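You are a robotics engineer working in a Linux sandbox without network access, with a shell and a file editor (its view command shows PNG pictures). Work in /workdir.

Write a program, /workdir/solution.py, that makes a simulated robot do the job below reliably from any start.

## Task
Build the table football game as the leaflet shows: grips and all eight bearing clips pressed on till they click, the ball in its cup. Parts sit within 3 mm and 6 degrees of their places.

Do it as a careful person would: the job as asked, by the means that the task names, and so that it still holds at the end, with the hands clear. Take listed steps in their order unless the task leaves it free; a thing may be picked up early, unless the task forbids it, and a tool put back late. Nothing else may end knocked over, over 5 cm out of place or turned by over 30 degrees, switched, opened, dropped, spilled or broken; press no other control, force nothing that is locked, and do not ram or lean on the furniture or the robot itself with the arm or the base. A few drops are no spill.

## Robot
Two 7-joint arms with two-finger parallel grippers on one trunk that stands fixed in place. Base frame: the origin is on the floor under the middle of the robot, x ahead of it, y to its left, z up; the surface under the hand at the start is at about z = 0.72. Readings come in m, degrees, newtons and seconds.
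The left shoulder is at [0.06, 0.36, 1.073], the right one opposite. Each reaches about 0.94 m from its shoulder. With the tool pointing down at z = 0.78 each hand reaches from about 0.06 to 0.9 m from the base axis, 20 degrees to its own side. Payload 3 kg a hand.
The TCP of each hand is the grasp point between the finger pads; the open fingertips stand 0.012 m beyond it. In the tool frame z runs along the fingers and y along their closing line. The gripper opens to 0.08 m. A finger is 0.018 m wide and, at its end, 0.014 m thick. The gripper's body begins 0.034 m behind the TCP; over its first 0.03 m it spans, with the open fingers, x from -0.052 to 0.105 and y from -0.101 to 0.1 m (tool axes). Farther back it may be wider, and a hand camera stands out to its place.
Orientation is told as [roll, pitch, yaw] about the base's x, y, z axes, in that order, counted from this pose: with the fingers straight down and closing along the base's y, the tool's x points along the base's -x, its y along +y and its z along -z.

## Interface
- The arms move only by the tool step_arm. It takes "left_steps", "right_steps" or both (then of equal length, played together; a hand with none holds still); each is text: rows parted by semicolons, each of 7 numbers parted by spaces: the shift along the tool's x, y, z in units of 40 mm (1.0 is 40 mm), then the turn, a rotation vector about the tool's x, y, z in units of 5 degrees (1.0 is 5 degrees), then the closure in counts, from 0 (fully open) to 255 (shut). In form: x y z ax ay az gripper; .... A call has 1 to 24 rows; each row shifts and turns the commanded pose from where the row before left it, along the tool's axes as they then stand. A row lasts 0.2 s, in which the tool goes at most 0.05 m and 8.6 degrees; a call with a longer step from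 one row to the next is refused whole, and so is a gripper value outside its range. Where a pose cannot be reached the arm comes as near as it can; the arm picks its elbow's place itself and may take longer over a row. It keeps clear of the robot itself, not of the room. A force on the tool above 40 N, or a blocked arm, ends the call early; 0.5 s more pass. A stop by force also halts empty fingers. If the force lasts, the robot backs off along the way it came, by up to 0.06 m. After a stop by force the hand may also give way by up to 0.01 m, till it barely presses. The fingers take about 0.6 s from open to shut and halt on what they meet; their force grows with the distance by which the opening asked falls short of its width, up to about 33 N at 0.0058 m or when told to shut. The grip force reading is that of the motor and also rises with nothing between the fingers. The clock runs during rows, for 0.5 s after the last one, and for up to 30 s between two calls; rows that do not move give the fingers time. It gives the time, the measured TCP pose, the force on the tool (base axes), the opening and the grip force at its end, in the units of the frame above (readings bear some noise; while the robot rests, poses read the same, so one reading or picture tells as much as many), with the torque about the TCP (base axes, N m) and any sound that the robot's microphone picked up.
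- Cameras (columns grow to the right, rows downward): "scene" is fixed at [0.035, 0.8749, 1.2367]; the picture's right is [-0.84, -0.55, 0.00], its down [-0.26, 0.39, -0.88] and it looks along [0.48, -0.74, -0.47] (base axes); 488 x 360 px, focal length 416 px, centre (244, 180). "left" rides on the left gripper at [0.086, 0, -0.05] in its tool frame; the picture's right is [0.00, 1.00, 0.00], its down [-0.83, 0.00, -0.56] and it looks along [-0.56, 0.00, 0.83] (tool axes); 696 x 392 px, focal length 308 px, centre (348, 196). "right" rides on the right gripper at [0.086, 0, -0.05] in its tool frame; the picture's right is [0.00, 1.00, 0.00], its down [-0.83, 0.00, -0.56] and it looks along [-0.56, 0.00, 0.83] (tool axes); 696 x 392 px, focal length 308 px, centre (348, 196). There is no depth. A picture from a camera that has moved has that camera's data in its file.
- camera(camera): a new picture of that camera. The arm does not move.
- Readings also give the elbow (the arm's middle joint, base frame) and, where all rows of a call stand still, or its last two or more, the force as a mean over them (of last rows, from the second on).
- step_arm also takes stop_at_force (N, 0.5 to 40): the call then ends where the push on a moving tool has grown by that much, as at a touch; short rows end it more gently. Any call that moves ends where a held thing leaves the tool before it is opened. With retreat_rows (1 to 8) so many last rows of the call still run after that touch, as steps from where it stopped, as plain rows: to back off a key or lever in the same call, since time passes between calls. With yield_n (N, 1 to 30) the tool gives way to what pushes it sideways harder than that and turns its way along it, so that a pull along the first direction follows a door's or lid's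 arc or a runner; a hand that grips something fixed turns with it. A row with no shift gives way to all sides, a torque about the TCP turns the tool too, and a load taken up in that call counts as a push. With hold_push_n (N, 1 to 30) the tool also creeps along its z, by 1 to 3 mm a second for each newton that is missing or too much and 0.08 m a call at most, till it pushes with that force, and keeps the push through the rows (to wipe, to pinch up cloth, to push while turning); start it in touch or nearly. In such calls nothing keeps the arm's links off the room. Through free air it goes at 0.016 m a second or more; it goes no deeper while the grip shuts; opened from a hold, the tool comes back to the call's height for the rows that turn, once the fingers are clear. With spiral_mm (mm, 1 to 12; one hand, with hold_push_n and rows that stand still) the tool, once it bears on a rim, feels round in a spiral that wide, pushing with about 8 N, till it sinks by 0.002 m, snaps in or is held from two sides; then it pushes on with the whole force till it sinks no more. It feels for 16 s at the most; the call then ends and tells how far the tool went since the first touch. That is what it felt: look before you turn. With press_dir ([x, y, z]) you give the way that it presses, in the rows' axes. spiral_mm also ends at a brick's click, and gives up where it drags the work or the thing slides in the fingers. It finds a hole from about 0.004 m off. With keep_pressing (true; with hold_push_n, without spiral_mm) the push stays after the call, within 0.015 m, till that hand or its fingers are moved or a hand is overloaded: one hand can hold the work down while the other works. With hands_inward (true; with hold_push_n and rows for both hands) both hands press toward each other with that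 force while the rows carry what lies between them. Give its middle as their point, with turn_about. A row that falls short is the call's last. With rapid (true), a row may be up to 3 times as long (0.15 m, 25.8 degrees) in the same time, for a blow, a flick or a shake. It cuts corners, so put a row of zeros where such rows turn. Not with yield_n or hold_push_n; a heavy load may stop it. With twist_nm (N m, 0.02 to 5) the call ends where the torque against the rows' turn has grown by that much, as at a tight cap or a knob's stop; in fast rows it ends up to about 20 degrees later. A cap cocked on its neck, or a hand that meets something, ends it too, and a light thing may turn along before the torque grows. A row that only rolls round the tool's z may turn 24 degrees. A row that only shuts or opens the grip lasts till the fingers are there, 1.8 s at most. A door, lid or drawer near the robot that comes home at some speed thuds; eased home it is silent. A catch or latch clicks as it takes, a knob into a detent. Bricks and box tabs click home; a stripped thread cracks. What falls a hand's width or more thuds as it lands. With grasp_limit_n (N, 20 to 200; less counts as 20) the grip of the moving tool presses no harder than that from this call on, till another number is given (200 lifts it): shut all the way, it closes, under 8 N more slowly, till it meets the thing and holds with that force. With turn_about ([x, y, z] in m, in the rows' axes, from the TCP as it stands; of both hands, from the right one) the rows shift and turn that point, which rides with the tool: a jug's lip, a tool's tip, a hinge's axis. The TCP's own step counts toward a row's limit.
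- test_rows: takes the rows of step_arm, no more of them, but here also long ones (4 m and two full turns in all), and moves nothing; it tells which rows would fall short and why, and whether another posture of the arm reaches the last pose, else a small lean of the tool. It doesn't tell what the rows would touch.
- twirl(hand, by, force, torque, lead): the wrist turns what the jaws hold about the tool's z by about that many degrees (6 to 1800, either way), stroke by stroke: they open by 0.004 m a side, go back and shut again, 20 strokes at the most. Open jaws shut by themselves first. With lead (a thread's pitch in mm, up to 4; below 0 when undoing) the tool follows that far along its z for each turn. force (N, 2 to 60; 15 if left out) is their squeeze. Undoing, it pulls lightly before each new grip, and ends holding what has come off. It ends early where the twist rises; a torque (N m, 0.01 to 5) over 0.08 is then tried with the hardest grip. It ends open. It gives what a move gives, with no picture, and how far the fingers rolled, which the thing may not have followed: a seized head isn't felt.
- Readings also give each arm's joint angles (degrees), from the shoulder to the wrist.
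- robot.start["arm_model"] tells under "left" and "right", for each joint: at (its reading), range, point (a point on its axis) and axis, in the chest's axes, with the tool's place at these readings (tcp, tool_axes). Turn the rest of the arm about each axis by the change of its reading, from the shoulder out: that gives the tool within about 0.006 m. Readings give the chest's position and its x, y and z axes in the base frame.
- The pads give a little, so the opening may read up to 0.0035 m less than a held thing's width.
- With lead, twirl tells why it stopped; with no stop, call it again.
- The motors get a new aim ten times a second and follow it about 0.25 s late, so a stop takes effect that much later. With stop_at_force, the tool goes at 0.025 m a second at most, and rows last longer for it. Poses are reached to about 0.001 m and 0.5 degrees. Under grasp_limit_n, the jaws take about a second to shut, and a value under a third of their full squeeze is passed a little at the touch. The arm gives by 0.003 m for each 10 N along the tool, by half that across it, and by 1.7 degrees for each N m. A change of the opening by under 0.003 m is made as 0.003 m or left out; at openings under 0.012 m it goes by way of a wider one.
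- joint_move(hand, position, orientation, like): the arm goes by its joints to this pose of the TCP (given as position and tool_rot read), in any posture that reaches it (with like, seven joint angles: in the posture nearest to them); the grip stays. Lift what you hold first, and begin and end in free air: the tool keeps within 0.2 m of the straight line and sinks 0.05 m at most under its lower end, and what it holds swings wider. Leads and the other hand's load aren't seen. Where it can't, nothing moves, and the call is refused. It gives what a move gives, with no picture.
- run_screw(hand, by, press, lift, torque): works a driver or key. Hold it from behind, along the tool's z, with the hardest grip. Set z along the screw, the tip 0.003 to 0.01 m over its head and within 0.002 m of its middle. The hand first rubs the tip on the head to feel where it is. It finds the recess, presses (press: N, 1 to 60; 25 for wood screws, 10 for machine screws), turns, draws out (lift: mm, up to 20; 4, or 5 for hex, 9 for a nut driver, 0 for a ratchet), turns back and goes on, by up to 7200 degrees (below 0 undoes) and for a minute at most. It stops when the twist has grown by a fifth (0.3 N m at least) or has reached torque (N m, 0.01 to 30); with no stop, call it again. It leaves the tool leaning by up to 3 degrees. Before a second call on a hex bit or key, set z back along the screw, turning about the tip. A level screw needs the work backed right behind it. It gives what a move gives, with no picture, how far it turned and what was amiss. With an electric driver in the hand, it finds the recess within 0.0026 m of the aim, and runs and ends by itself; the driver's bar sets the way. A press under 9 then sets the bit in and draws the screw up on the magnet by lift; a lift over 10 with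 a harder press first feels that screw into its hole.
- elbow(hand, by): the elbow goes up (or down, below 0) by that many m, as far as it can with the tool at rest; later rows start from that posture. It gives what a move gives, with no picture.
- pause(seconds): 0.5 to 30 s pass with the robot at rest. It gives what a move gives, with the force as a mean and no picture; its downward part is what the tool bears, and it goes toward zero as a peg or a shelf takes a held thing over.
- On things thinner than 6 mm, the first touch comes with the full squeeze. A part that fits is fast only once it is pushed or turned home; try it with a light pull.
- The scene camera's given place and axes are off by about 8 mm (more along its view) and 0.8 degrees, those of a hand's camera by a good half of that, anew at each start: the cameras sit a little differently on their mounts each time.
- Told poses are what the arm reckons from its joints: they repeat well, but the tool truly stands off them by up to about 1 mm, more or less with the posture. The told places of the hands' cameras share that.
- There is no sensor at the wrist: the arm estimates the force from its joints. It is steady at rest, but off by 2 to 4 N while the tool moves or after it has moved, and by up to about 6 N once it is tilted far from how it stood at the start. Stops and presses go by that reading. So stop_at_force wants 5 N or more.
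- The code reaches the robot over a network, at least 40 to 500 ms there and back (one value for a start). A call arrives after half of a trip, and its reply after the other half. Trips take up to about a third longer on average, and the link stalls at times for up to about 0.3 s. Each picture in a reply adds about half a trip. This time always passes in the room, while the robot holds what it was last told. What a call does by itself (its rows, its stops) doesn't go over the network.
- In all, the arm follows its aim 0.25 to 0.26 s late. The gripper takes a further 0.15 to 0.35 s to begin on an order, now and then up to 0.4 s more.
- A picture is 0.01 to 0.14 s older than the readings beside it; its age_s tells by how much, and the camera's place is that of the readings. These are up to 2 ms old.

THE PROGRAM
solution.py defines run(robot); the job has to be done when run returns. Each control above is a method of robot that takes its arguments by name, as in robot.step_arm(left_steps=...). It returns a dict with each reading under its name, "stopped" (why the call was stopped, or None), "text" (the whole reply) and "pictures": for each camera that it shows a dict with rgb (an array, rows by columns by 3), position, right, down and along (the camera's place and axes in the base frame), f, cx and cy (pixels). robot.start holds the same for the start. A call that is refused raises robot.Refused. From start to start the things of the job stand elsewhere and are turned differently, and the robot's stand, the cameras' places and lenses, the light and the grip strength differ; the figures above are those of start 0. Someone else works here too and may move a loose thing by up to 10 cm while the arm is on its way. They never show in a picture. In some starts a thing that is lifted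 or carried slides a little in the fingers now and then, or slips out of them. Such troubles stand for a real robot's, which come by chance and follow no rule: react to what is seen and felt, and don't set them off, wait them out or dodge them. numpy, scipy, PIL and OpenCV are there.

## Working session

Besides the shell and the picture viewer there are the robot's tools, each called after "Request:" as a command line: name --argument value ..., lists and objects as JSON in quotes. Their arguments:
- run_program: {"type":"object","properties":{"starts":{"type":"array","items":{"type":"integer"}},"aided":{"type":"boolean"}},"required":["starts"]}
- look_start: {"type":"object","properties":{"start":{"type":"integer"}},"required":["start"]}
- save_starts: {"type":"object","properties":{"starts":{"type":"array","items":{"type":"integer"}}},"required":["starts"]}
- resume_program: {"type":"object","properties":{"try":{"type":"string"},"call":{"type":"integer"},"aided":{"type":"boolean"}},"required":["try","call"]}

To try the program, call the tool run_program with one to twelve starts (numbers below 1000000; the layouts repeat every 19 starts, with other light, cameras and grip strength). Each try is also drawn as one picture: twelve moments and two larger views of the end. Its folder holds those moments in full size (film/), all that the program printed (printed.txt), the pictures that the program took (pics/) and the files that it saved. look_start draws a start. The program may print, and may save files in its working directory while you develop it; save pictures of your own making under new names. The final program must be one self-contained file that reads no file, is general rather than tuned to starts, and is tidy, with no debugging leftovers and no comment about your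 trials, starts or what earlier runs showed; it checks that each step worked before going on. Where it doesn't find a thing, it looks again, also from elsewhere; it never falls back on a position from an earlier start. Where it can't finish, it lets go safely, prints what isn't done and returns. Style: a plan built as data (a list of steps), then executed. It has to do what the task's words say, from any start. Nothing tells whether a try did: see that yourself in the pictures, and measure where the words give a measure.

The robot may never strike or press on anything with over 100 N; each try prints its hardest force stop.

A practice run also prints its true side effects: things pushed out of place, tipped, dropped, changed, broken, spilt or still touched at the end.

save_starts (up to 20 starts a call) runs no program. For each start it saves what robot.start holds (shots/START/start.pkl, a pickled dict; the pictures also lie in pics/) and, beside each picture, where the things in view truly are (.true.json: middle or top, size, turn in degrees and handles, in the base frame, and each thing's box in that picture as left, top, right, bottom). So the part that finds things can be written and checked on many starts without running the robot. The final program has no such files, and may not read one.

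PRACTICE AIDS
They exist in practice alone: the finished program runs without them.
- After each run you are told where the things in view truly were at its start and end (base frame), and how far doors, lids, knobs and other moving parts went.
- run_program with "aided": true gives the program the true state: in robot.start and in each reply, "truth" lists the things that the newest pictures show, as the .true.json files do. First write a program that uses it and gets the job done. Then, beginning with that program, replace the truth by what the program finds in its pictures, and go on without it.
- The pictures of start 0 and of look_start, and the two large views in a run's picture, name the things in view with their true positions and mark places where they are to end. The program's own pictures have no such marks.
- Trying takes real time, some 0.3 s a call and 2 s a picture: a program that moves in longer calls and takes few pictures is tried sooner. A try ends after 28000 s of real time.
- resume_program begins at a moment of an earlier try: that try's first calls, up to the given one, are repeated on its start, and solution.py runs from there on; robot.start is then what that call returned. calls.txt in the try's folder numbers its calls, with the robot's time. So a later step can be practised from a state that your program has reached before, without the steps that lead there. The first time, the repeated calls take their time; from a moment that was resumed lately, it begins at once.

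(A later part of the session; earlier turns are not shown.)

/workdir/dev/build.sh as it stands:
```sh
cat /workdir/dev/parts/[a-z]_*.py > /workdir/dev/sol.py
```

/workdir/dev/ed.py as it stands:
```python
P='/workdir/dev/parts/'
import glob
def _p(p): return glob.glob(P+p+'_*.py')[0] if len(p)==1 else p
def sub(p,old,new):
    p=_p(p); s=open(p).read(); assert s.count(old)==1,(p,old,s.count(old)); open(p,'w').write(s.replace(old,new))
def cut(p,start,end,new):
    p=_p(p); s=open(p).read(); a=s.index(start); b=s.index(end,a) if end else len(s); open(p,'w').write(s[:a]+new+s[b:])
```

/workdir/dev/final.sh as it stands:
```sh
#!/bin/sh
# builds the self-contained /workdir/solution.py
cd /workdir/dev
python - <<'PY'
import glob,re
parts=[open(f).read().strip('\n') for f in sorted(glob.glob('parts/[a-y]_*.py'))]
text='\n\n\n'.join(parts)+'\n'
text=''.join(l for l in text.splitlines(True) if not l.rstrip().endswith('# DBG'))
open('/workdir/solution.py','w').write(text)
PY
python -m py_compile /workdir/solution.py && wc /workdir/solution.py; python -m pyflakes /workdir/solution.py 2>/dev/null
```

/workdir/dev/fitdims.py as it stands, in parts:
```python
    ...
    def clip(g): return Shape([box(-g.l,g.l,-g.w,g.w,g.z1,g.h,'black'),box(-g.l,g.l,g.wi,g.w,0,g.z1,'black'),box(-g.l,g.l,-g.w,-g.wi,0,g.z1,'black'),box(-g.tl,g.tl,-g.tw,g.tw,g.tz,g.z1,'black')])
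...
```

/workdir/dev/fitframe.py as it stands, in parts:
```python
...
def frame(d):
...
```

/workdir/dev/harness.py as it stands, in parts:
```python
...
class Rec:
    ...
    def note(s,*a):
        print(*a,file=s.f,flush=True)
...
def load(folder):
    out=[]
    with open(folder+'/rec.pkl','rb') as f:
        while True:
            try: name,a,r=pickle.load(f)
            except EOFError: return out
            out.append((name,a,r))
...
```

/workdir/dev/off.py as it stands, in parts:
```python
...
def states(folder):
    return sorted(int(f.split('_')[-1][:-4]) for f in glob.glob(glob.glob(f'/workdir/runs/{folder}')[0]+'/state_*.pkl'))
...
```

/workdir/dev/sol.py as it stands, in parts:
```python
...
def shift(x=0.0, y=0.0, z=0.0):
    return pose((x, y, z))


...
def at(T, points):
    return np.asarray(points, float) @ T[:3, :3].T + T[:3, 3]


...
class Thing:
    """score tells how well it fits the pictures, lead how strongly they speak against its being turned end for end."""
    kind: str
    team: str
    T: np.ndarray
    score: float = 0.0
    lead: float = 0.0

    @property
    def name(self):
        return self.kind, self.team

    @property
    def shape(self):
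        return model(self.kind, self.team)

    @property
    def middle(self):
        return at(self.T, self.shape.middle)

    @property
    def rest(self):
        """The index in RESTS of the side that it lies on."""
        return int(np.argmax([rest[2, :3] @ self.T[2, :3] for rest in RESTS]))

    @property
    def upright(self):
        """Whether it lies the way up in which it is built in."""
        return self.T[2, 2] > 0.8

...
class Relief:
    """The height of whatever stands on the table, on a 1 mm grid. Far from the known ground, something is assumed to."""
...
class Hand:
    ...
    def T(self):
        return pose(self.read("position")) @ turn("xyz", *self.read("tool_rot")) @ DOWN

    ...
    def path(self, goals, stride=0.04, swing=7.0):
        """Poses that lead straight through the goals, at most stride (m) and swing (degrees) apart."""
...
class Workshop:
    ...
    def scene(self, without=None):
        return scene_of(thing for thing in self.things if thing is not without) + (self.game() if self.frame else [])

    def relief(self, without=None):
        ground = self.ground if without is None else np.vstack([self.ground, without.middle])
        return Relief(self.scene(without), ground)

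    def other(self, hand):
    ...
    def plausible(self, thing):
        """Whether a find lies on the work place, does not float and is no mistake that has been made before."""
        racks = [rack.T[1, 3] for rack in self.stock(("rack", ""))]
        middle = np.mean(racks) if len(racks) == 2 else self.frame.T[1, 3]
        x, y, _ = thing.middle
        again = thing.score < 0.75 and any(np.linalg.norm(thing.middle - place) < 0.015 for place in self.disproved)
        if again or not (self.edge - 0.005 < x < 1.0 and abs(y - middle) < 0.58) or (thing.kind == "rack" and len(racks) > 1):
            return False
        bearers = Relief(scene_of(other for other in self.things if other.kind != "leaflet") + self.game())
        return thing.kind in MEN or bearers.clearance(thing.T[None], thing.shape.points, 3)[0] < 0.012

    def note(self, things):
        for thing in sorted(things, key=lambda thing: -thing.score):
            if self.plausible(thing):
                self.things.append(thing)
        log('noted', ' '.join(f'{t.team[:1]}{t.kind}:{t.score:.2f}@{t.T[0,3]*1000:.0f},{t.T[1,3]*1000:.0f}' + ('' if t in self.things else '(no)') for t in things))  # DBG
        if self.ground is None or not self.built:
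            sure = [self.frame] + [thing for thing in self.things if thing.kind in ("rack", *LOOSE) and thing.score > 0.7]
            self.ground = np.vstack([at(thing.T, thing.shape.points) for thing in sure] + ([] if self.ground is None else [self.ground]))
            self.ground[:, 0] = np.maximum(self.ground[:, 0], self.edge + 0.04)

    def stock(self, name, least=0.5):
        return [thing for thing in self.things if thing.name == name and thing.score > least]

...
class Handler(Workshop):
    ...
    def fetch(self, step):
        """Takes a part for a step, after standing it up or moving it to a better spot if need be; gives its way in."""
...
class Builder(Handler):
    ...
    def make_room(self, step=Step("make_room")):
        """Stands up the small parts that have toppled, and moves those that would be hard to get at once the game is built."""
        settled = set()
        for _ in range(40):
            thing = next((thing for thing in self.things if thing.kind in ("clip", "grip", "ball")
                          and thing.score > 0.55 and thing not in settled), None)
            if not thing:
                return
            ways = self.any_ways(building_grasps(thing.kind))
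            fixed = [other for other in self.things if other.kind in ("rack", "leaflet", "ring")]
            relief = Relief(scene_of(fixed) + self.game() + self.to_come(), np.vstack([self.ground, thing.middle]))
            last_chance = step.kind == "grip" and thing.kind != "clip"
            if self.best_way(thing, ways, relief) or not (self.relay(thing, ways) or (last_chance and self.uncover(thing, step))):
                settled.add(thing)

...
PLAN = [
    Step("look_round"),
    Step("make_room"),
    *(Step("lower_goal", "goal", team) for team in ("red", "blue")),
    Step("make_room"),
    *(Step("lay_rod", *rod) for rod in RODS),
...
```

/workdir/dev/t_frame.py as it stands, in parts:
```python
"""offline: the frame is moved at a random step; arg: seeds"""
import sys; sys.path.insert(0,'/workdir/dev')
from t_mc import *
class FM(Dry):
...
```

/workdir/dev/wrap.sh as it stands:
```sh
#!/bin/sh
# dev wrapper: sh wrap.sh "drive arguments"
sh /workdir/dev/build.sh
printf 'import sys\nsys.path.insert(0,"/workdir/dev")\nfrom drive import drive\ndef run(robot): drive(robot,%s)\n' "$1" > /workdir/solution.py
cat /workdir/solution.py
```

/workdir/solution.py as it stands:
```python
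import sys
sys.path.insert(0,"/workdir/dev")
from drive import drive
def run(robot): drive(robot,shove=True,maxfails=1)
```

View /workdir/tmp/a.png

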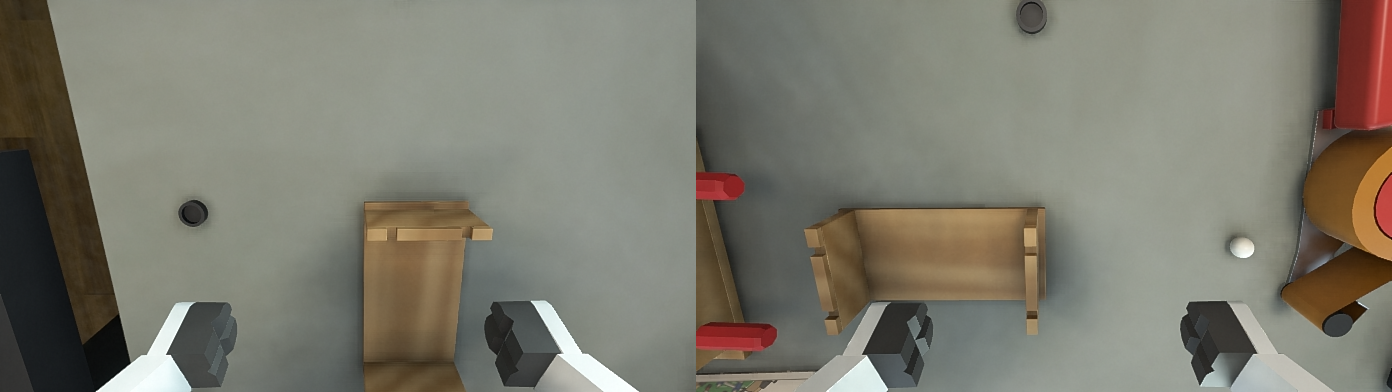

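```bash
cd /workdir; cat > /tmp/e7.py <<'E'
import sys; sys.path.insert(0,'/workdir/dev')
from ed import *
sub('g','''    def relief(self, without=None):
        ground = self.ground if without is None else np.vstack([self.ground, without.middle])
        return Relief(self.scene(without), ground)
''','''    @property
    def midline(self):
        racks = [rack.T[1, 3] for rack in self.stock(("rack", ""))]
        return np.mean(racks) if len(racks) == 2 else self.frame.T[1, 3]

    def ground_with(self, points):
        """The known ground and some more points, which are kept off the neighbouring work places."""
        points = np.array(points).reshape(-1, 3)
        points[:, 1] = np.clip(points[:, 1], self.midline - 0.55, self.midline + 0.55)
        return points if self.ground is None else np.vstack([self.ground, points])

    def relief(self, without=None):
        return Relief(self.scene(without), self.ground if without is None else self.ground_with(without.middle))
''')
sub('g','''        racks = [rack.T[1, 3] for rack in self.stock(("rack", ""))]
        middle = np.mean(racks) if len(racks) == 2 else self.frame.T[1, 3]
        x, y, _ = thing.middle
''','''        x, y, _ = thing.middle
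        near = self.edge - 0.005 < x < 1.0 and abs(y - self.midline) < (0.645 if thing.score > 0.8 else 0.58)
''')
sub('g','''        if again or not (self.edge - 0.005 < x < 1.0 and abs(y - middle) < 0.58) or (thing.kind == "rack" and len(racks) > 1):''','''        if again or not near or (thing.kind == "rack" and len(self.stock(thing.name)) > 1):''')
sub('g','''            self.ground = np.vstack([at(thing.T, thing.shape.points) for thing in sure] + ([] if self.ground is None else [self.ground]))''','''            self.ground = self.ground_with(np.vstack([at(thing.T, thing.shape.points) for thing in sure]))''')
sub('i','np.vstack([self.ground, thing.middle]))','self.ground_with(thing.middle))')
E
python /tmp/e7.py; sh dev/build.sh; cat > /tmp/d.py <<'E'
import sys; sys.path.insert(0,'/workdir/dev')
from t_frame import *
f='033_start202'; st=pickle.load(open(f'/workdir/runs/{f}/state_{states(f)[-1]}.pkl','rb'))
for y in (.6,.62,.635,.65):
    class R: start=dict(st['readings']); Refused=Exception
    shop=FM(R); shop.__dict__.update(copy.copy(st['shop'])); shop.things=list(shop.things)
    shop.note([Thing('ball','',shift(.56,y,.73),.94)])
    try: w=shop.fetch(PLAN[22]); print(y,w.hand.side,shop.cost,shop.out)
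    except Trouble as e: print(y,e)
print(states(f))
E
export OMP_NUM_THREADS=1 OPENBLAS_NUM_THREADS=1; python /tmp/d.py; grep -n -B1 "## STEP 22" runs/033_start202/trace.txt | cut -c1-100; grep -n "def restore" -A14 dev/harness.py
```

```text
0.6 left 0.8008426123699776  <ba2.6>
0.62 left 0.8039689045219122  <ba3.8>
0.635 left 0.8039689045219122  <ba4.6>
0.65 there is no room to take the ball
[40, 322, 349, 379, 397, 415, 435, 453, 480, 510, 534, 557, 584, 703, 726, 768, 830, 954, 1027, 1127, 1185, 2598]
1554-   @ state 1185
1555:   ## STEP 22 place ball cpu210 real2030
71:def restore(robot,sol,folder,n,cls=None):
72-    import glob
73-    folder=glob.glob(f'/workdir/runs/{folder}')[0]
74-    st=pickle.load(open(f'{folder}/state_{n}.pkl','rb'))
75-    rec=start(robot,sol); rec.n=n; rec.start=dict(st['readings'],pictures={})
76-    shop=(cls or sol.Workshop)(rec); shop.__dict__.update(st['shop'])
77-    for h,d in zip(shop.hands,st['hands']): h.__dict__.update(d)
78-    return shop,rec,st['extra']
```

```bash
cd /workdir
sh dev/wrap.sh "resume=('033_start202',1185),maxfails=1"
```

```text
import sys
sys.path.insert(0,"/workdir/dev")
from drive import drive
def run(robot): drive(robot,resume=('033_start202',1185),maxfails=1)
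```

Request:
resume_program --try "033_start202" --call 1185 --aided true

```text
start 202: the program ran to its end; ended at 2132 s after 171 calls; force stops 0; side effects: none; picture: runs/034_start202/film.png
truly, at the start (base frame, m): table football frame middle [0.447, 0.027, 0.763], turned 89.0 degrees; keeper rod middle [0.54, -0.338, 0.763], turned 90.0 degrees; striker rod middle [0.6, -0.338, 0.763], turned -90.0 degrees; red goal middle [0.66, -0.024, 0.744], turned 97.0 degrees; striker rod middle [0.54, 0.358, 0.763], turned 90.0 degrees; keeper rod middle [0.6, 0.358, 0.763], turned -90.0 degrees; blue goal middle [0.309, 0.296, 0.744], turned -79.0 degrees; game ball middle [0.477, 0.205, 0.73], turned -53.0 degrees; rod grip middle [0.32, -0.273, 0.73], turned 131.0 degrees; rod grip middle [0.488, -0.315, 0.73], turned 174.0 degrees; bearing clip middle [0.534, -0.137, 0.729], turned -58.0 degrees; bearing clip middle [0.43, -0.122, 0.729], turned -153.0 degrees; bearing clip middle [0.371, -0.14, 0.729], turned 70.0 degrees; bearing clip middle [0.355, -0.358, 0.729], turned -97.0 degrees; rod grip middle [0.46, 0.455, 0.73], turned -50.0 degrees; bearing clip middle [0.35, 0.477, 0.729], turned 11.0 degrees
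truly, at the end (base frame, m): table football frame middle [0.51, 0.026, 0.763], turned 88.0 degrees; keeper rod middle [0.611, 0.038, 0.771], turned -2.0 degrees; striker rod middle [0.478, 0.044, 0.771], turned -2.0 degrees; red goal middle [0.662, 0.023, 0.757], turned -92.0 degrees; striker rod middle [0.543, 0.015, 0.771], turned 175.0 degrees; keeper rod middle [0.41, 0.02, 0.771], turned -2.0 degrees; blue goal middle [0.359, 0.035, 0.757], turned 88.0 degrees; game ball middle [0.506, -0.062, 0.811], turned 68.0 degrees; bearing clip middle [0.541, -0.063, 0.796], turned -92.0 degrees; bearing clip middle [0.473, -0.061, 0.796], turned -93.0 degrees; bearing clip middle [0.614, 0.116, 0.796], turned 87.0 degrees; bearing clip middle [0.414, 0.124, 0.796], turned -92.0 degrees; rod grip middle [0.538, -0.124, 0.782], turned -2.0 degrees; rod grip middle [0.404, -0.119, 0.782], turned -2.0 degrees; bearing clip middle [0.607, -0.066, 0.796], turned -93.0 degrees; bearing clip middle [0.48, 0.121, 0.796], turned -92.0 degrees
built
calls 1356 t 2132 cpu 79 real 263
```

```bash
cd /workdir; export OMP_NUM_THREADS=1 OPENBLAS_NUM_THREADS=1; sh dev/final.sh; cp solution.py dev/solution_035.py; rm -rf dev/parts_v035; cp -r dev/parts dev/parts_v035; wc -l solution.py; grep -n "DBG\|log(\|show(\|open(\|truth\|/workdir" solution.py | head; python -m pyflakes solution.py 2>/dev/null | head; timeout 550 python dev/t_mc.py 3 move 2>&1 | cut -c1-200 | tail -20
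```

```text
  2224  13748 111551 /workdir/solution.py
2224 solution.py
405:        logs = np.log(cv2.GaussianBlur(self.image, (0, 0), 0.8) + 8)
425:        light = cv2.GaussianBlur(np.log(self.image + 8).mean(2), (0, 0), 0.8)
581:    light = np.log(view.sample(pixels[None])[0].max(1) + 8)
790:        logs = np.where(((depth > 0.05) & view.inside(pixels))[..., None], np.log(view.sample(pixels) + 8), np.nan)
838:        light = np.log(cv2.GaussianBlur(view.image.mean(2), (0, 0), 0.7) + 8)
57 plans, relays 4.473684210526316
```

Request:
run_program --starts '[400,401,402,403,404,405,406,407,408,409,410,411]' --aided false

```text
start 400: the program ran to its end; ended at 1231 s after 812 calls; force stops 0; side effects: none; picture: runs/035_start400/film.png
truly, at the start (base frame, m): table football frame middle [0.557, -0.084, 0.763], turned -94.0 degrees; keeper rod middle [0.64, -0.438, 0.763], turned 90.0 degrees; striker rod middle [0.7, -0.438, 0.763], turned -90.0 degrees; striker rod middle [0.64, 0.258, 0.763], turned 90.0 degrees; keeper rod middle [0.7, 0.258, 0.763], turned -90.0 degrees; blue goal middle [0.758, 0.169, 0.744], turned -90.0 degrees; game ball middle [0.47, 0.068, 0.73], turned 70.0 degrees; rod grip middle [0.561, -0.408, 0.73], turned 160.0 degrees; rod grip middle [0.531, -0.524, 0.73], turned 111.0 degrees; bearing clip middle [0.412, -0.278, 0.729], turned -92.0 degrees; bearing clip middle [0.901, -0.352, 0.729], turned 82.0 degrees; bearing clip middle [0.598, -0.554, 0.729], turned -170.0 degrees; rod grip middle [0.41, 0.198, 0.73], turned -41.0 degrees; rod grip middle [0.541, 0.261, 0.73], turned -16.0 degrees; bearing clip middle [0.533, 0.343, 0.729], turned -113.0 degrees; bearing clip middle [0.537, 0.198,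 0.729], turned 2.0 degrees
truly, at the end (base frame, m): table football frame middle [0.559, -0.084, 0.763], turned -94.0 degrees; keeper rod middle [0.458, -0.094, 0.771], turned -4.0 degrees; striker rod middle [0.591, -0.104, 0.771], turned 88.0 degrees; red goal middle [0.407, -0.077, 0.757], turned 86.0 degrees; striker rod middle [0.526, -0.074, 0.771], turned -81.0 degrees; keeper rod middle [0.659, -0.082, 0.771], turned 176.0 degrees; blue goal middle [0.71, -0.098, 0.757], turned -93.0 degrees; game ball middle [0.565, 0.003, 0.811], turned -23.0 degrees; rod grip middle [0.448, -0.233, 0.782], turned -4.0 degrees; rod grip middle [0.582, -0.243, 0.782], turned 175.0 degrees; bearing clip middle [0.452, -0.172, 0.796], turned -94.0 degrees; bearing clip middle [0.518, -0.176, 0.796], turned -94.0 degrees; bearing clip middle [0.598, 0.001, 0.796], turned -94.0 degrees; bearing clip middle [0.586, -0.181, 0.796], turned -94.0 degrees; rod grip middle [0.535, 0.065, 0.782], turned -4.0 degrees; rod grip middle [0.669, 0.056, 0.782], turned -4.0 degrees
The game is built.

start 401: the program ran to its end; ended at 1134 s after 693 calls; force stops 0; side effects: none; picture: runs/035_start401/film.png
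truly, at the start (base frame, m): table football frame middle [0.565, -0.026, 0.763], turned -93.0 degrees; keeper rod middle [0.64, -0.388, 0.763], turned 90.0 degrees; striker rod middle [0.7, -0.388, 0.763], turned -90.0 degrees; red goal middle [0.756, -0.321, 0.744], turned -44.0 degrees; striker rod middle [0.64, 0.308, 0.763], turned 90.0 degrees; keeper rod middle [0.7, 0.308, 0.763], turned -90.0 degrees; blue goal middle [0.565, 0.136, 0.744], turned 26.0 degrees; game ball middle [0.581, 0.328, 0.73], turned -62.0 degrees; rod grip middle [0.411, -0.298, 0.73], turned 170.0 degrees; rod grip middle [0.517, -0.374, 0.73], turned -175.0 degrees; bearing clip middle [0.548, -0.183, 0.729], turned 38.0 degrees; bearing clip middle [0.485, -0.441, 0.729], turned 73.0 degrees; bearing clip middle [0.62, -0.204, 0.729], turned 124.0 degrees; bearing clip middle [0.473, -0.503, 0.729], turned -123.0 degrees; rod grip middle [0.52, 0.285, 0.73], turned -51.0 degrees; rod grip middle [0.446, 0.226, 0.73], turned -37.0 degrees
truly, at the end (base frame, m): table football frame middle [0.565, -0.026, 0.763], turned -93.0 degrees; keeper rod middle [0.467, -0.038, 0.771], turned -2.0 degrees; striker rod middle [0.599, -0.044, 0.771], turned -3.0 degrees; red goal middle [0.413, -0.021, 0.757], turned 87.0 degrees; striker rod middle [0.532, -0.015, 0.771], turned -3.0 degrees; keeper rod middle [0.669, -0.022, 0.771], turned -3.0 degrees; blue goal middle [0.717, -0.037, 0.757], turned -93.0 degrees; game ball middle [0.581, 0.328, 0.73], turned -62.0 degrees; rod grip middle [0.411, -0.298, 0.73], turned 170.0 degrees; rod grip middle [0.517, -0.374, 0.73], turned -175.0 degrees; bearing clip middle [0.669, 0.057, 0.796], turned 87.0 degrees; bearing clip middle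 [0.461, -0.115, 0.796], turned 87.0 degrees; bearing clip middle [0.527, -0.118, 0.796], turned 88.0 degrees; bearing clip middle [0.595, -0.122, 0.796], turned -93.0 degrees; rod grip middle [0.52, 0.285, 0.73], turned -51.0 degrees; rod grip middle [0.446, 0.226, 0.73], turned -37.0 degrees
make room: the right arm was stopped: stopped (right hand): the held thing left the tool; the commanded pose is now the measured one
make room: the left arm was stopped: stopped (left hand): the held thing left the tool; the commanded pose is now the measured one
press clip on the blue striker rod at the wall without the cup: the right arm was stopped: stopped (right hand): the held thing left the tool; the commanded pose is now the measured one
press clip on the blue keeper rod at the wall without the cup: there is no room to take the clip
press clip on the blue keeper rod at the wall without the cup: there is no room to take the clip
press clip on the blue keeper rod at the wall without the cup: there is no room to take the clip
press clip on the blue keeper rod at the wall without the cup: there is no room to take the clip
press clip on the blue keeper rod at the wall without the cup: there is no room to take the clip
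press clip on the blue keeper rod at the wall without the cup: there is no room to take the clip
Not done: press clip on the blue keeper rod at the wall without the cup; press red grip on the red keeper rod; press red grip on the red striker rod; press blue grip on the blue striker rod; press blue grip on the blue keeper rod; straighten rods; place ball; straighten rods

start 402: the program ran to its end; ended at 1213 s after 754 calls; force stops 0; side effects: none; picture: runs/035_start402/film.png
truly, at the start (base frame, m): table football frame middle [0.583, -0.048, 0.763], turned -96.0 degrees; keeper rod middle [0.64, -0.438, 0.763], turned 90.0 degrees; striker rod middle [0.7, -0.438, 0.763], turned -90.0 degrees; red goal middle [0.477, -0.498, 0.744], turned 109.0 degrees; striker rod middle [0.64, 0.258, 0.763], turned 90.0 degrees; keeper rod middle [0.7, 0.258, 0.763], turned -90.0 degrees; blue goal middle [0.568, 0.13, 0.744], turned -12.0 degrees; game ball middle [0.424, 0.195, 0.73], turned -159.0 degrees; rod grip middle [0.461, -0.275, 0.73], turned 140.0 degrees; rod grip middle [0.524, -0.406, 0.73], turned 132.0 degrees; bearing clip middle [0.546, -0.26, 0.729], turned 42.0 degrees; bearing clip middle [0.506, -0.308, 0.729], turned -12.0 degrees; bearing clip middle [0.386, -0.351, 0.729], turned -89.0 degrees; bearing clip middle [0.542, -0.204, 0.729], turned -84.0 degrees; rod grip middle [0.492, 0.191, 0.73], turned -37.0 degrees; rod grip middle [0.6, 0.263, 0.73], turned -45.0 degrees
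truly, at the end (base frame, m): table football frame middle [0.584, -0.049, 0.763], turned -96.0 degrees; keeper rod middle [0.483, -0.056, 0.771], turned 174.0 degrees; striker rod middle [0.616, -0.069, 0.771], turned -6.0 degrees; red goal middle [0.431, -0.038, 0.757], turned 84.0 degrees; striker rod middle [0.551, -0.037, 0.771], turned 174.0 degrees; keeper rod middle [0.684, -0.05, 0.771], turned 174.0 degrees; blue goal middle [0.735, -0.067, 0.757], turned -96.0 degrees; game ball middle [0.592, 0.038, 0.811], turned 105.0 degrees; rod grip middle [0.469, -0.194, 0.782], turned -6.0 degrees; rod grip middle [0.602, -0.208, 0.782], turned -6.0 degrees; bearing clip middle [0.54, -0.14, 0.796], turned -96.0 degrees; bearing clip middle [0.692, 0.028, 0.796], turned -96.0 degrees; bearing clip middle [0.608, -0.146, 0.796], turned -96.0 degrees; bearing clip middle [0.475, -0.133, 0.796], turned 84.0 degrees; rod grip middle [0.564, 0.102, 0.782], turned 175.0 degrees; rod grip middle [0.698, 0.088, 0.782], turned 175.0 degrees
make room: the fingers did not shut on the clip as they should
The game is built.

start 403: the program ran to its end; ended at 1222 s after 760 calls; force stops 0; side effects: none; picture: runs/035_start403/film.png
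truly, at the start (base frame, m): table football frame middle [0.562, -0.001, 0.763], turned -93.0 degrees; keeper rod middle [0.59, -0.338, 0.763], turned 90.0 degrees; striker rod middle [0.65, -0.338, 0.763], turned -90.0 degrees; red goal middle [0.516, -0.179, 0.744], turned 121.0 degrees; striker rod middle [0.59, 0.358, 0.763], turned 90.0 degrees; keeper rod middle [0.65, 0.358, 0.763], turned -90.0 degrees; blue goal middle [0.339, 0.157, 0.744], turned 24.0 degrees; game ball middle [0.796, 0.304, 0.73], turned 152.0 degrees; rod grip middle [0.445, -0.253, 0.73], turned 114.0 degrees; rod grip middle [0.54, -0.309, 0.73], turned 167.0 degrees; bearing clip middle [0.399, -0.467, 0.729], turned -18.0 degrees; bearing clip middle [0.373, -0.192, 0.729], turned 159.0 degrees; bearing clip middle [0.358, -0.303, 0.729], turned 77.0 degrees; bearing clip middle [0.395, -0.345, 0.729], turned -116.0 degrees; rod grip middle [0.485, 0.298, 0.73], turned -50.0 degrees; rod grip middle [0.401, 0.313, 0.73], turned -3.0 degrees
truly, at the end (base frame, m): table football frame middle [0.563, -0.001, 0.763], turned -93.0 degrees; keeper rod middle [0.462, -0.012, 0.771], turned -3.0 degrees; striker rod middle [0.595, -0.021, 0.771], turned 177.0 degrees; red goal middle [0.411, 0.004, 0.757], turned 86.0 degrees; striker rod middle [0.529, 0.008, 0.771], turned 177.0 degrees; keeper rod middle [0.663, 0.002, 0.771], turned 177.0 degrees; blue goal middle [0.714, -0.013, 0.757], turned -93.0 degrees; game ball middle [0.568, 0.086, 0.811], turned -140.0 degrees; rod grip middle [0.454, -0.151, 0.782], turned -3.0 degrees; rod grip middle [0.587, -0.16, 0.782], turned -3.0 degrees; bearing clip middle [0.591, -0.098, 0.796], turned 87.0 degrees; bearing clip middle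 [0.533, 0.088, 0.796], turned 87.0 degrees; bearing clip middle [0.457, -0.09, 0.796], turned 87.0 degrees; bearing clip middle [0.523, -0.094, 0.796], turned -93.0 degrees; rod grip middle [0.537, 0.147, 0.782], turned -179.0 degrees; rod grip middle [0.671, 0.141, 0.782], turned -3.0 degrees
The game is built.

start 404: the program ran to its end; ended at 1261 s after 756 calls; force stops 0; side effects: none; picture: runs/035_start404/film.png
truly, at the start (base frame, m): table football frame middle [0.552, -0.037, 0.763], turned -88.0 degrees; keeper rod middle [0.59, -0.388, 0.763], turned 90.0 degrees; striker rod middle [0.65, -0.388, 0.763], turned -90.0 degrees; red goal middle [0.467, -0.23, 0.744], turned 116.0 degrees; striker rod middle [0.59, 0.308, 0.763], turned 90.0 degrees; keeper rod middle [0.65, 0.308, 0.763], turned -90.0 degrees; blue goal middle [0.385, 0.413, 0.744], turned 12.0 degrees; rod grip middle [0.449, -0.381, 0.73], turned 156.0 degrees; rod grip middle [0.405, -0.378, 0.73], turned 137.0 degrees; bearing clip middle [0.699, -0.256, 0.729], turned 142.0 degrees; bearing clip middle [0.717, -0.174, 0.729], turned 75.0 degrees; bearing clip middle [0.507, -0.425, 0.729], turned 86.0 degrees; bearing clip middle [0.495, -0.338, 0.729], turned 92.0 degrees; rod grip middle [0.495, 0.244, 0.73], turned -42.0 degrees; rod grip middle [0.544, 0.255, 0.73], turned -31.0 degrees; bearing clip middle [0.391, 0.131, 0.729], turned -147.0 degrees
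truly, at the end (base frame, m): table football frame middle [0.554, -0.036, 0.763], turned -88.0 degrees; keeper rod middle [0.454, -0.057, 0.771], turned 2.0 degrees; striker rod middle [0.588, -0.052, 0.771], turned -178.0 degrees; red goal middle [0.402, -0.045, 0.757], turned 92.0 degrees; striker rod middle [0.519, -0.028, 0.771], turned 2.0 degrees; keeper rod middle [0.653, -0.023, 0.771], turned -178.0 degrees; blue goal middle [0.706, -0.033, 0.757], turned -88.0 degrees; game ball middle [0.551, 0.051, 0.811], turned -108.0 degrees; rod grip middle [0.459, -0.196, 0.782], turned 6.0 degrees; rod grip middle [0.593, -0.191, 0.782], turned -178.0 degrees; bearing clip middle [0.457, -0.134, 0.796], turned -88.0 degrees; bearing clip middle [0.584, 0.053, 0.796], turned 92.0 degrees; bearing clip middle [0.591, -0.129, 0.796], turned -88.0 degrees; bearing clip middle [0.523, -0.132, 0.796], turned 92.0 degrees; rod grip middle [0.648, 0.115, 0.782], turned -175.0 degrees; rod grip middle [0.514, 0.111, 0.782], turned -177.0 degrees
The game is built.

start 405: the program ran to its end; ended at 1547 s after 961 calls; force stops 0; side effects: none; picture: runs/035_start405/film.png
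truly, at the start (base frame, m): table football frame middle [0.596, 0.072, 0.763], turned -90.0 degrees; keeper rod middle [0.69, -0.288, 0.763], turned 90.0 degrees; striker rod middle [0.75, -0.288, 0.763], turned -90.0 degrees; red goal middle [0.779, -0.082, 0.744], turned 61.0 degrees; striker rod middle [0.69, 0.408, 0.763], turned 90.0 degrees; keeper rod middle [0.75, 0.408, 0.763], turned -90.0 degrees; blue goal middle [0.533, 0.225, 0.744], turned -81.0 degrees; game ball middle [0.584, 0.506, 0.73], turned 5.0 degrees; rod grip middle [0.639, -0.118, 0.73], turned -173.0 degrees; rod grip middle [0.463, -0.232, 0.73], turned 122.0 degrees; bearing clip middle [0.581, -0.185, 0.729], turned 48.0 degrees; bearing clip middle [0.493, -0.068, 0.729], turned -70.0 degrees; bearing clip middle [0.6, -0.396, 0.729], turned 167.0 degrees; bearing clip middle [0.524, -0.419, 0.729], turned -49.0 degrees; rod grip middle [0.615, 0.348, 0.73], turned -16.0 degrees; rod grip middle [0.547, 0.37, 0.73], turned -23.0 degrees
truly, at the end (base frame, m): table football frame middle [0.557, 0.081, 0.763], turned -91.0 degrees; keeper rod middle [0.457, 0.067, 0.771], turned 179.0 degrees; striker rod middle [0.591, 0.065, 0.771], turned 105.0 degrees; red goal middle [0.405, 0.081, 0.757], turned 89.0 degrees; striker rod middle [0.523, 0.091, 0.771], turned 179.0 degrees; keeper rod middle [0.658, 0.091, 0.771], turned 179.0 degrees; blue goal middle [0.709, 0.075, 0.757], turned -91.0 degrees; game ball middle [0.559, 0.168, 0.811], turned -129.0 degrees; rod grip middle [0.589, -0.074, 0.782], turned 175.0 degrees; rod grip middle [0.455, -0.072, 0.782], turned 179.0 degrees; bearing clip middle [0.593, 0.168, 0.796], turned -91.0 degrees; bearing clip middle [0.456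, -0.011, 0.796], turned 89.0 degrees; bearing clip middle [0.522, -0.013, 0.796], turned 89.0 degrees; bearing clip middle [0.59, -0.014, 0.796], turned -91.0 degrees; rod grip middle [0.661, 0.23, 0.782], turned 179.0 degrees; rod grip middle [0.527, 0.23, 0.782], turned 179.0 degrees
lower red goal: the right hand fell short by 0 mm (stopped in row 3 (right hand): the held thing left the tool; the commanded pose is now the measured one)
lower red goal: the fingers did not shut on the goal as they should
The game is built.

start 406: the program ran to its end; ended at 1258 s after 860 calls; force stops 0; side effects: none; picture: runs/035_start406/film.png
truly, at the start (base frame, m): table football frame middle [0.62, 0.064, 0.763], turned -90.0 degrees; keeper rod middle [0.69, -0.288, 0.763], turned 90.0 degrees; striker rod middle [0.75, -0.288, 0.763], turned -90.0 degrees; red goal middle [0.548, -0.154, 0.744], turned 155.0 degrees; striker rod middle [0.69, 0.408, 0.763], turned 90.0 degrees; keeper rod middle [0.75, 0.408, 0.763], turned -90.0 degrees; blue goal middle [0.606, 0.28, 0.744], turned -41.0 degrees; game ball middle [0.518, 0.298, 0.73], turned -121.0 degrees; rod grip middle [0.613, -0.252, 0.73], turned 128.0 degrees; rod grip middle [0.526, -0.295, 0.73], turned 174.0 degrees; bearing clip middle [0.583, -0.074, 0.729], turned -14.0 degrees; bearing clip middle [0.48, -0.225, 0.729], turned 143.0 degrees; bearing clip middle [0.455, -0.28, 0.729], turned -124.0 degrees; bearing clip middle [0.64, -0.405, 0.729], turned 48.0 degrees; rod grip middle [0.527, 0.395, 0.73], turned -45.0 degrees; rod grip middle [0.466, 0.368, 0.73], turned -32.0 degrees
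truly, at the end (base frame, m): table football frame middle [0.617, 0.064, 0.763], turned -90.0 degrees; keeper rod middle [0.517, 0.048, 0.771], turned 180.0 degrees; striker rod middle [0.651, 0.048, 0.771], turned 180.0 degrees; red goal middle [0.465, 0.061, 0.757], turned 90.0 degrees; striker rod middle [0.583, 0.074, 0.771], turned 180.0 degrees; keeper rod middle [0.717, 0.074, 0.771], turned 0.0 degrees; blue goal middle [0.77, 0.06, 0.757], turned -90.0 degrees; game ball middle [0.617, 0.151, 0.811], turned 149.0 degrees; rod grip middle [0.517, -0.091, 0.782], turned 0.0 degrees; rod grip middle [0.651, -0.091, 0.782], turned 0.0 degrees; bearing clip middle [0.651, 0.151, 0.796], turned 90.0 degrees; bearing clip middle [0.517, -0.03, 0.796], turned 90.0 degrees; bearing clip middle [0.583, -0.03, 0.796], turned -90.0 degrees; bearing clip middle [0.651, -0.031, 0.796], turned -90.0 degrees; rod grip middle [0.584, 0.213, 0.782], turned 0.0 degrees; rod grip middle [0.717, 0.213, 0.782], turned 0.0 degrees
The game is built.

start 407: the program ran to its end; ended at 1424 s after 890 calls; force stops 0; side effects: none; picture: runs/035_start407/film.png
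truly, at the start (base frame, m): table football frame middle [0.667, 0.011, 0.763], turned -90.0 degrees; keeper rod middle [0.69, -0.338, 0.763], turned 90.0 degrees; striker rod middle [0.75, -0.338, 0.763], turned -90.0 degrees; red goal middle [0.69, -0.138, 0.744], turned 29.0 degrees; striker rod middle [0.69, 0.358, 0.763], turned 90.0 degrees; keeper rod middle [0.75, 0.358, 0.763], turned -90.0 degrees; blue goal middle [0.551, 0.211, 0.744], turned -21.0 degrees; game ball middle [0.487, 0.513, 0.73], turned -177.0 degrees; rod grip middle [0.564, -0.306, 0.73], turned 110.0 degrees; rod grip middle [0.631, -0.289, 0.73], turned 145.0 degrees; bearing clip middle [0.534, -0.39, 0.729], turned -68.0 degrees; bearing clip middle [0.484, -0.441, 0.729], turned -45.0 degrees; bearing clip middle [0.827, -0.156, 0.729], turned -49.0 degrees; bearing clip middle [0.577, -0.126, 0.729], turned 31.0 degrees; rod grip middle [0.605, 0.294, 0.73], turned -34.0 degrees; rod grip middle [0.578, 0.414, 0.73], turned 0.0 degrees
truly, at the end (base frame, m): table football frame middle [0.666, 0.013, 0.763], turned -90.0 degrees; keeper rod middle [0.566, -0.004, 0.771], turned 0.0 degrees; striker rod middle [0.7, -0.002, 0.771], turned 10.0 degrees; red goal middle [0.514, 0.009, 0.757], turned 90.0 degrees; striker rod middle [0.632, 0.024, 0.771], turned -115.0 degrees; keeper rod middle [0.766, 0.024, 0.771], turned 0.0 degrees; blue goal middle [0.818, 0.01, 0.757], turned -90.0 degrees; game ball middle [0.665, 0.101, 0.811], turned 46.0 degrees; rod grip middle [0.7, -0.141, 0.782], turned 179.0 degrees; rod grip middle [0.566, -0.143, 0.782], turned 1.0 degrees; bearing clip middle [0.633, -0.081, 0.796], turned -90.0 degrees; bearing clip middle [0.701, -0.081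, 0.796], turned -90.0 degrees; bearing clip middle [0.567, -0.082, 0.796], turned -90.0 degrees; bearing clip middle [0.767, -0.081, 0.796], turned -89.0 degrees; rod grip middle [0.632, 0.163, 0.782], turned -179.0 degrees; rod grip middle [0.765, 0.163, 0.782], turned -180.0 degrees
press clip on the blue keeper rod at the wall without the cup: there is no room to take the clip
straighten rods: the rod does not stay as it is set
The game is built.

start 408: the program ran to its end; ended at 1245 s after 823 calls; force stops 0; side effects: none; picture: runs/035_start408/film.png
truly, at the start (base frame, m): table football frame middle [0.673, 0.038, 0.763], turned -96.0 degrees; keeper rod middle [0.74, -0.288, 0.763], turned 90.0 degrees; striker rod middle [0.8, -0.288, 0.763], turned -90.0 degrees; red goal middle [0.576, -0.157, 0.744], turned -144.0 degrees; striker rod middle [0.74, 0.408, 0.763], turned 90.0 degrees; keeper rod middle [0.8, 0.408, 0.763], turned -90.0 degrees; blue goal middle [0.594, 0.358, 0.744], turned -108.0 degrees; game ball middle [0.785, 0.218, 0.73], turned 99.0 degrees; rod grip middle [0.653, -0.223, 0.73], turned 154.0 degrees; rod grip middle [0.607, -0.306, 0.73], turned 141.0 degrees; bearing clip middle [0.491, -0.257, 0.729], turned -133.0 degrees; bearing clip middle [0.503, -0.115, 0.729], turned 132.0 degrees; bearing clip middle [0.651, -0.373, 0.729], turned -117.0 degrees; bearing clip middle [0.735, -0.118, 0.729], turned -140.0 degrees; rod grip middle [0.646, 0.249, 0.73], turned -36.0 degrees; rod grip middle [0.686, 0.403, 0.73], turned -16.0 degrees
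truly, at the end (base frame, m): table football frame middle [0.672, 0.038, 0.763], turned -96.0 degrees; keeper rod middle [0.571, 0.033, 0.771], turned 174.0 degrees; striker rod middle [0.705, 0.02, 0.771], turned -6.0 degrees; red goal middle [0.52, 0.051, 0.757], turned 84.0 degrees; striker rod middle [0.639, 0.052, 0.771], turned -174.0 degrees; keeper rod middle [0.773, 0.037, 0.771], turned 174.0 degrees; blue goal middle [0.823, 0.019, 0.757], turned -96.0 degrees; game ball middle [0.682, 0.125, 0.811], turned 4.0 degrees; rod grip middle [0.557, -0.106, 0.782], turned 174.0 degrees; rod grip middle [0.69, -0.118, 0.782], turned 173.0 degrees; bearing clip middle [0.563, -0.045, 0.796], turned -96.0 degrees; bearing clip middle [0.648, 0.129, 0.796], turned -96.0 degrees; bearing clip middle [0.696, -0.059, 0.796], turned -96.0 degrees; bearing clip middle [0.628, -0.052, 0.796], turned 85.0 degrees; rod grip middle [0.654, 0.19, 0.782], turned -6.0 degrees; rod grip middle [0.788, 0.176, 0.782], turned -6.0 degrees
lower blue goal: the fingers did not shut on the goal as they should
The game is built.

start 409: the program ran to its end; ended at 1466 s after 945 calls; force stops 0; side effects: none; picture: runs/035_start409/film.png
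truly, at the start (base frame, m): table football frame middle [0.548, -0.055, 0.763], turned -86.0 degrees; keeper rod middle [0.59, -0.388, 0.763], turned 90.0 degrees; striker rod middle [0.65, -0.388, 0.763], turned -90.0 degrees; red goal middle [0.438, -0.254, 0.744], turned 177.0 degrees; striker rod middle [0.59, 0.308, 0.763], turned 90.0 degrees; keeper rod middle [0.65, 0.308, 0.763], turned -90.0 degrees; blue goal middle [0.738, 0.201, 0.744], turned -160.0 degrees; game ball middle [0.383, 0.149, 0.73], turned -84.0 degrees; rod grip middle [0.522, -0.346, 0.73], turned 146.0 degrees; rod grip middle [0.438, -0.327, 0.73], turned 168.0 degrees; bearing clip middle [0.331, -0.138, 0.729], turned -55.0 degrees; bearing clip middle [0.33, -0.208, 0.729], turned 119.0 degrees; bearing clip middle [0.397, -0.449, 0.729], turned 52.0 degrees; rod grip middle [0.479, 0.26, 0.73], turned -44.0 degrees; rod grip middle [0.495, 0.366, 0.73], turned -35.0 degrees; bearing clip middle [0.323, 0.061, 0.729], turned -92.0 degrees
truly, at the end (base frame, m): table football frame middle [0.548, -0.056, 0.763], turned -86.0 degrees; keeper rod middle [0.45, -0.079, 0.771], turned -176.0 degrees; striker rod middle [0.582, -0.071, 0.771], turned -176.0 degrees; red goal middle [0.396, -0.069, 0.757], turned 94.0 degrees; striker rod middle [0.513, -0.05, 0.771], turned -170.0 degrees; keeper rod middle [0.647, -0.04, 0.771], turned -176.0 degrees; blue goal middle [0.7, -0.05, 0.757], turned -86.0 degrees; game ball middle [0.542, 0.032, 0.811], turned -172.0 degrees; rod grip middle [0.592, -0.209, 0.782], turned 6.0 degrees; rod grip middle [0.459, -0.218, 0.782], turned -176.0 degrees; bearing clip middle [0.642, 0.038, 0.796], turned 94.0 degrees; bearing clip middle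 [0.52, -0.152, 0.796], turned 94.0 degrees; bearing clip middle [0.454, -0.157, 0.796], turned 94.0 degrees; bearing clip middle [0.588, -0.148, 0.796], turned 94.0 degrees; rod grip middle [0.504, 0.089, 0.782], turned -176.0 degrees; rod grip middle [0.638, 0.099, 0.782], turned 3.0 degrees
lower blue goal: the left arm was stopped: stopped (left hand): the held thing left the tool; the commanded pose is now the measured one
The game is built.

start 410: the program ran to its end; ended at 1592 s after 1001 calls; force stops 0; side effects: none; picture: runs/035_start410/film.png
truly, at the start (base frame, m): table football frame middle [0.598, -0.045, 0.763], turned 88.0 degrees; keeper rod middle [0.69, -0.388, 0.763], turned 90.0 degrees; striker rod middle [0.75, -0.388, 0.763], turned -90.0 degrees; red goal middle [0.543, -0.463, 0.744], turned 114.0 degrees; striker rod middle [0.69, 0.308, 0.763], turned 90.0 degrees; keeper rod middle [0.75, 0.308, 0.763], turned -90.0 degrees; blue goal middle [0.52, 0.277, 0.744], turned -106.0 degrees; game ball middle [0.635, 0.149, 0.73], turned -104.0 degrees; rod grip middle [0.6, -0.286, 0.73], turned 120.0 degrees; rod grip middle [0.609, -0.435, 0.73], turned 118.0 degrees; bearing clip middle [0.468, -0.325, 0.729], turned 91.0 degrees; bearing clip middle [0.522, -0.292, 0.729], turned 142.0 degrees; bearing clip middle [0.468, -0.234, 0.729], turned 54.0 degrees; bearing clip middle [0.631, -0.218, 0.729], turned -132.0 degrees; rod grip middle [0.595, 0.214, 0.73], turned -38.0 degrees; rod grip middle [0.599, 0.331, 0.73], turned -19.0 degrees
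truly, at the end (base frame, m): table football frame middle [0.599, -0.044, 0.763], turned 88.0 degrees; keeper rod middle [0.7, -0.032, 0.771], turned -2.0 degrees; striker rod middle [0.566, -0.026, 0.771], turned -2.0 degrees; red goal middle [0.752, -0.045, 0.757], turned -92.0 degrees; striker rod middle [0.633, -0.056, 0.771], turned -2.0 degrees; keeper rod middle [0.499, -0.05, 0.771], turned 178.0 degrees; blue goal middle [0.447, -0.035, 0.757], turned 88.0 degrees; game ball middle [0.597, -0.132, 0.811], turned 76.0 degrees; rod grip middle [0.704, 0.107, 0.782], turned -2.0 degrees; rod grip middle [0.571, 0.113, 0.782], turned 179.0 degrees; bearing clip middle [0.562, -0.13, 0.796], turned -92.0 degrees; bearing clip middle [0.696, -0.135, 0.796], turned 88.0 degrees; bearing clip middle [0.496, -0.128, 0.796], turned 88.0 degrees; bearing clip middle [0.63, -0.132, 0.796], turned 88.0 degrees; rod grip middle [0.628, -0.195, 0.782], turned 178.0 degrees; rod grip middle [0.495, -0.189, 0.782], turned -2.0 degrees
press red grip on the red keeper rod: the left hand fell short by 1 mm (stopped in row 3 (left hand): the held thing left the tool; the commanded pose is now the measured one)
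The game is built.

start 411: the program ran to its end; ended at 3778 s after 2203 calls; force stops 0; side effects: none; picture: runs/035_start411/film.png
truly, at the start (base frame, m): table football frame middle [0.447, 0.027, 0.763], turned 89.0 degrees; keeper rod middle [0.54, -0.338, 0.763], turned 90.0 degrees; striker rod middle [0.6, -0.338, 0.763], turned -90.0 degrees; red goal middle [0.66, -0.024, 0.744], turned 97.0 degrees; striker rod middle [0.54, 0.358, 0.763], turned 90.0 degrees; keeper rod middle [0.6, 0.358, 0.763], turned -90.0 degrees; blue goal middle [0.309, 0.296, 0.744], turned -79.0 degrees; game ball middle [0.477, 0.205, 0.73], turned -53.0 degrees; rod grip middle [0.32, -0.274, 0.73], turned 131.0 degrees; rod grip middle [0.488, -0.315, 0.73], turned 174.0 degrees; bearing clip middle [0.534, -0.137, 0.729], turned -58.0 degrees; bearing clip middle [0.43, -0.122, 0.729], turned -153.0 degrees; bearing clip middle [0.371, -0.14, 0.729], turned 70.0 degrees; bearing clip middle [0.355, -0.358, 0.729], turned -97.0 degrees; rod grip middle [0.452, 0.321, 0.73], turned -13.0 degrees; rod grip middle [0.46, 0.454, 0.73], turned -50.0 degrees
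truly, at the end (base frame, m): table football frame middle [0.447, 0.027, 0.763], turned 89.0 degrees; keeper rod middle [0.547, 0.043, 0.771], turned -1.0 degrees; striker rod middle [0.413, 0.045, 0.771], turned -1.0 degrees; red goal middle [0.6, 0.027, 0.757], turned -91.0 degrees; striker rod middle [0.481, 0.018, 0.771], turned -1.0 degrees; keeper rod middle [0.347, 0.019, 0.771], turned -1.0 degrees; blue goal middle [0.296, 0.033, 0.757], turned 89.0 degrees; rod grip middle [0.415, 0.184, 0.782], turned -1.0 degrees; rod grip middle [0.549, 0.182, 0.782], turned 179.0 degrees; bearing clip middle [0.349, 0.123, 0.796], turned -91.0 degrees; bearing clip middle [0.48, -0.061, 0.796], turned -91.0 degrees; bearing clip middle [0.546, -0.063, 0.796], turned -91.0 degrees; bearing clip middle [0.346, -0.059, 0.796], turned -91.0 degrees; rod grip middle [0.479, -0.121, 0.782], turned 0.0 degrees; rod grip middle [0.344, -0.12, 0.782], turned 179.0 degrees; bearing clip middle [0.483, 0.121, 0.796], turned -91.0 degrees
make room: the right arm was stopped: stopped (right hand): the held thing left the tool; the commanded pose is now the measured one
place ball: the left arm was stopped: stopped (left hand): the held thing left the tool; the commanded pose is now the measured one
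place ball: no ball is to be seen
place ball: no ball is to be seen
place ball: no ball is to be seen
place ball: no ball is to be seen
place ball: no ball is to be seen
Not done: place ball; straighten rods
```

```bash
cd /workdir
for s in 401 411; do ls runs/035_start$s/pics | wc -l; ls -v runs/035_start$s/pics | tail -2; done; head -3 runs/035_start411/calls.txt; cat runs/035_start411/pics/$(ls -v runs/035_start411/pics | grep json | tail -1)
```

```text
246
745_right.json
745_right.png
976
2278_right.json
2278_right.png
1 3.0 s joint_move
2 4.2 s step_arm
3 6.9 s joint_move
{"position": [0.5259, -0.3157, 1.0107], "right": [0.0003, 1.0, -0.0001], "down": [0.9662, -0.0003, 0.2575], "along": [0.2575, -0.0002, -0.9662], "f": 308.4, "cx": 348.0, "cy": 196.0, "age_s": 0.032}
```

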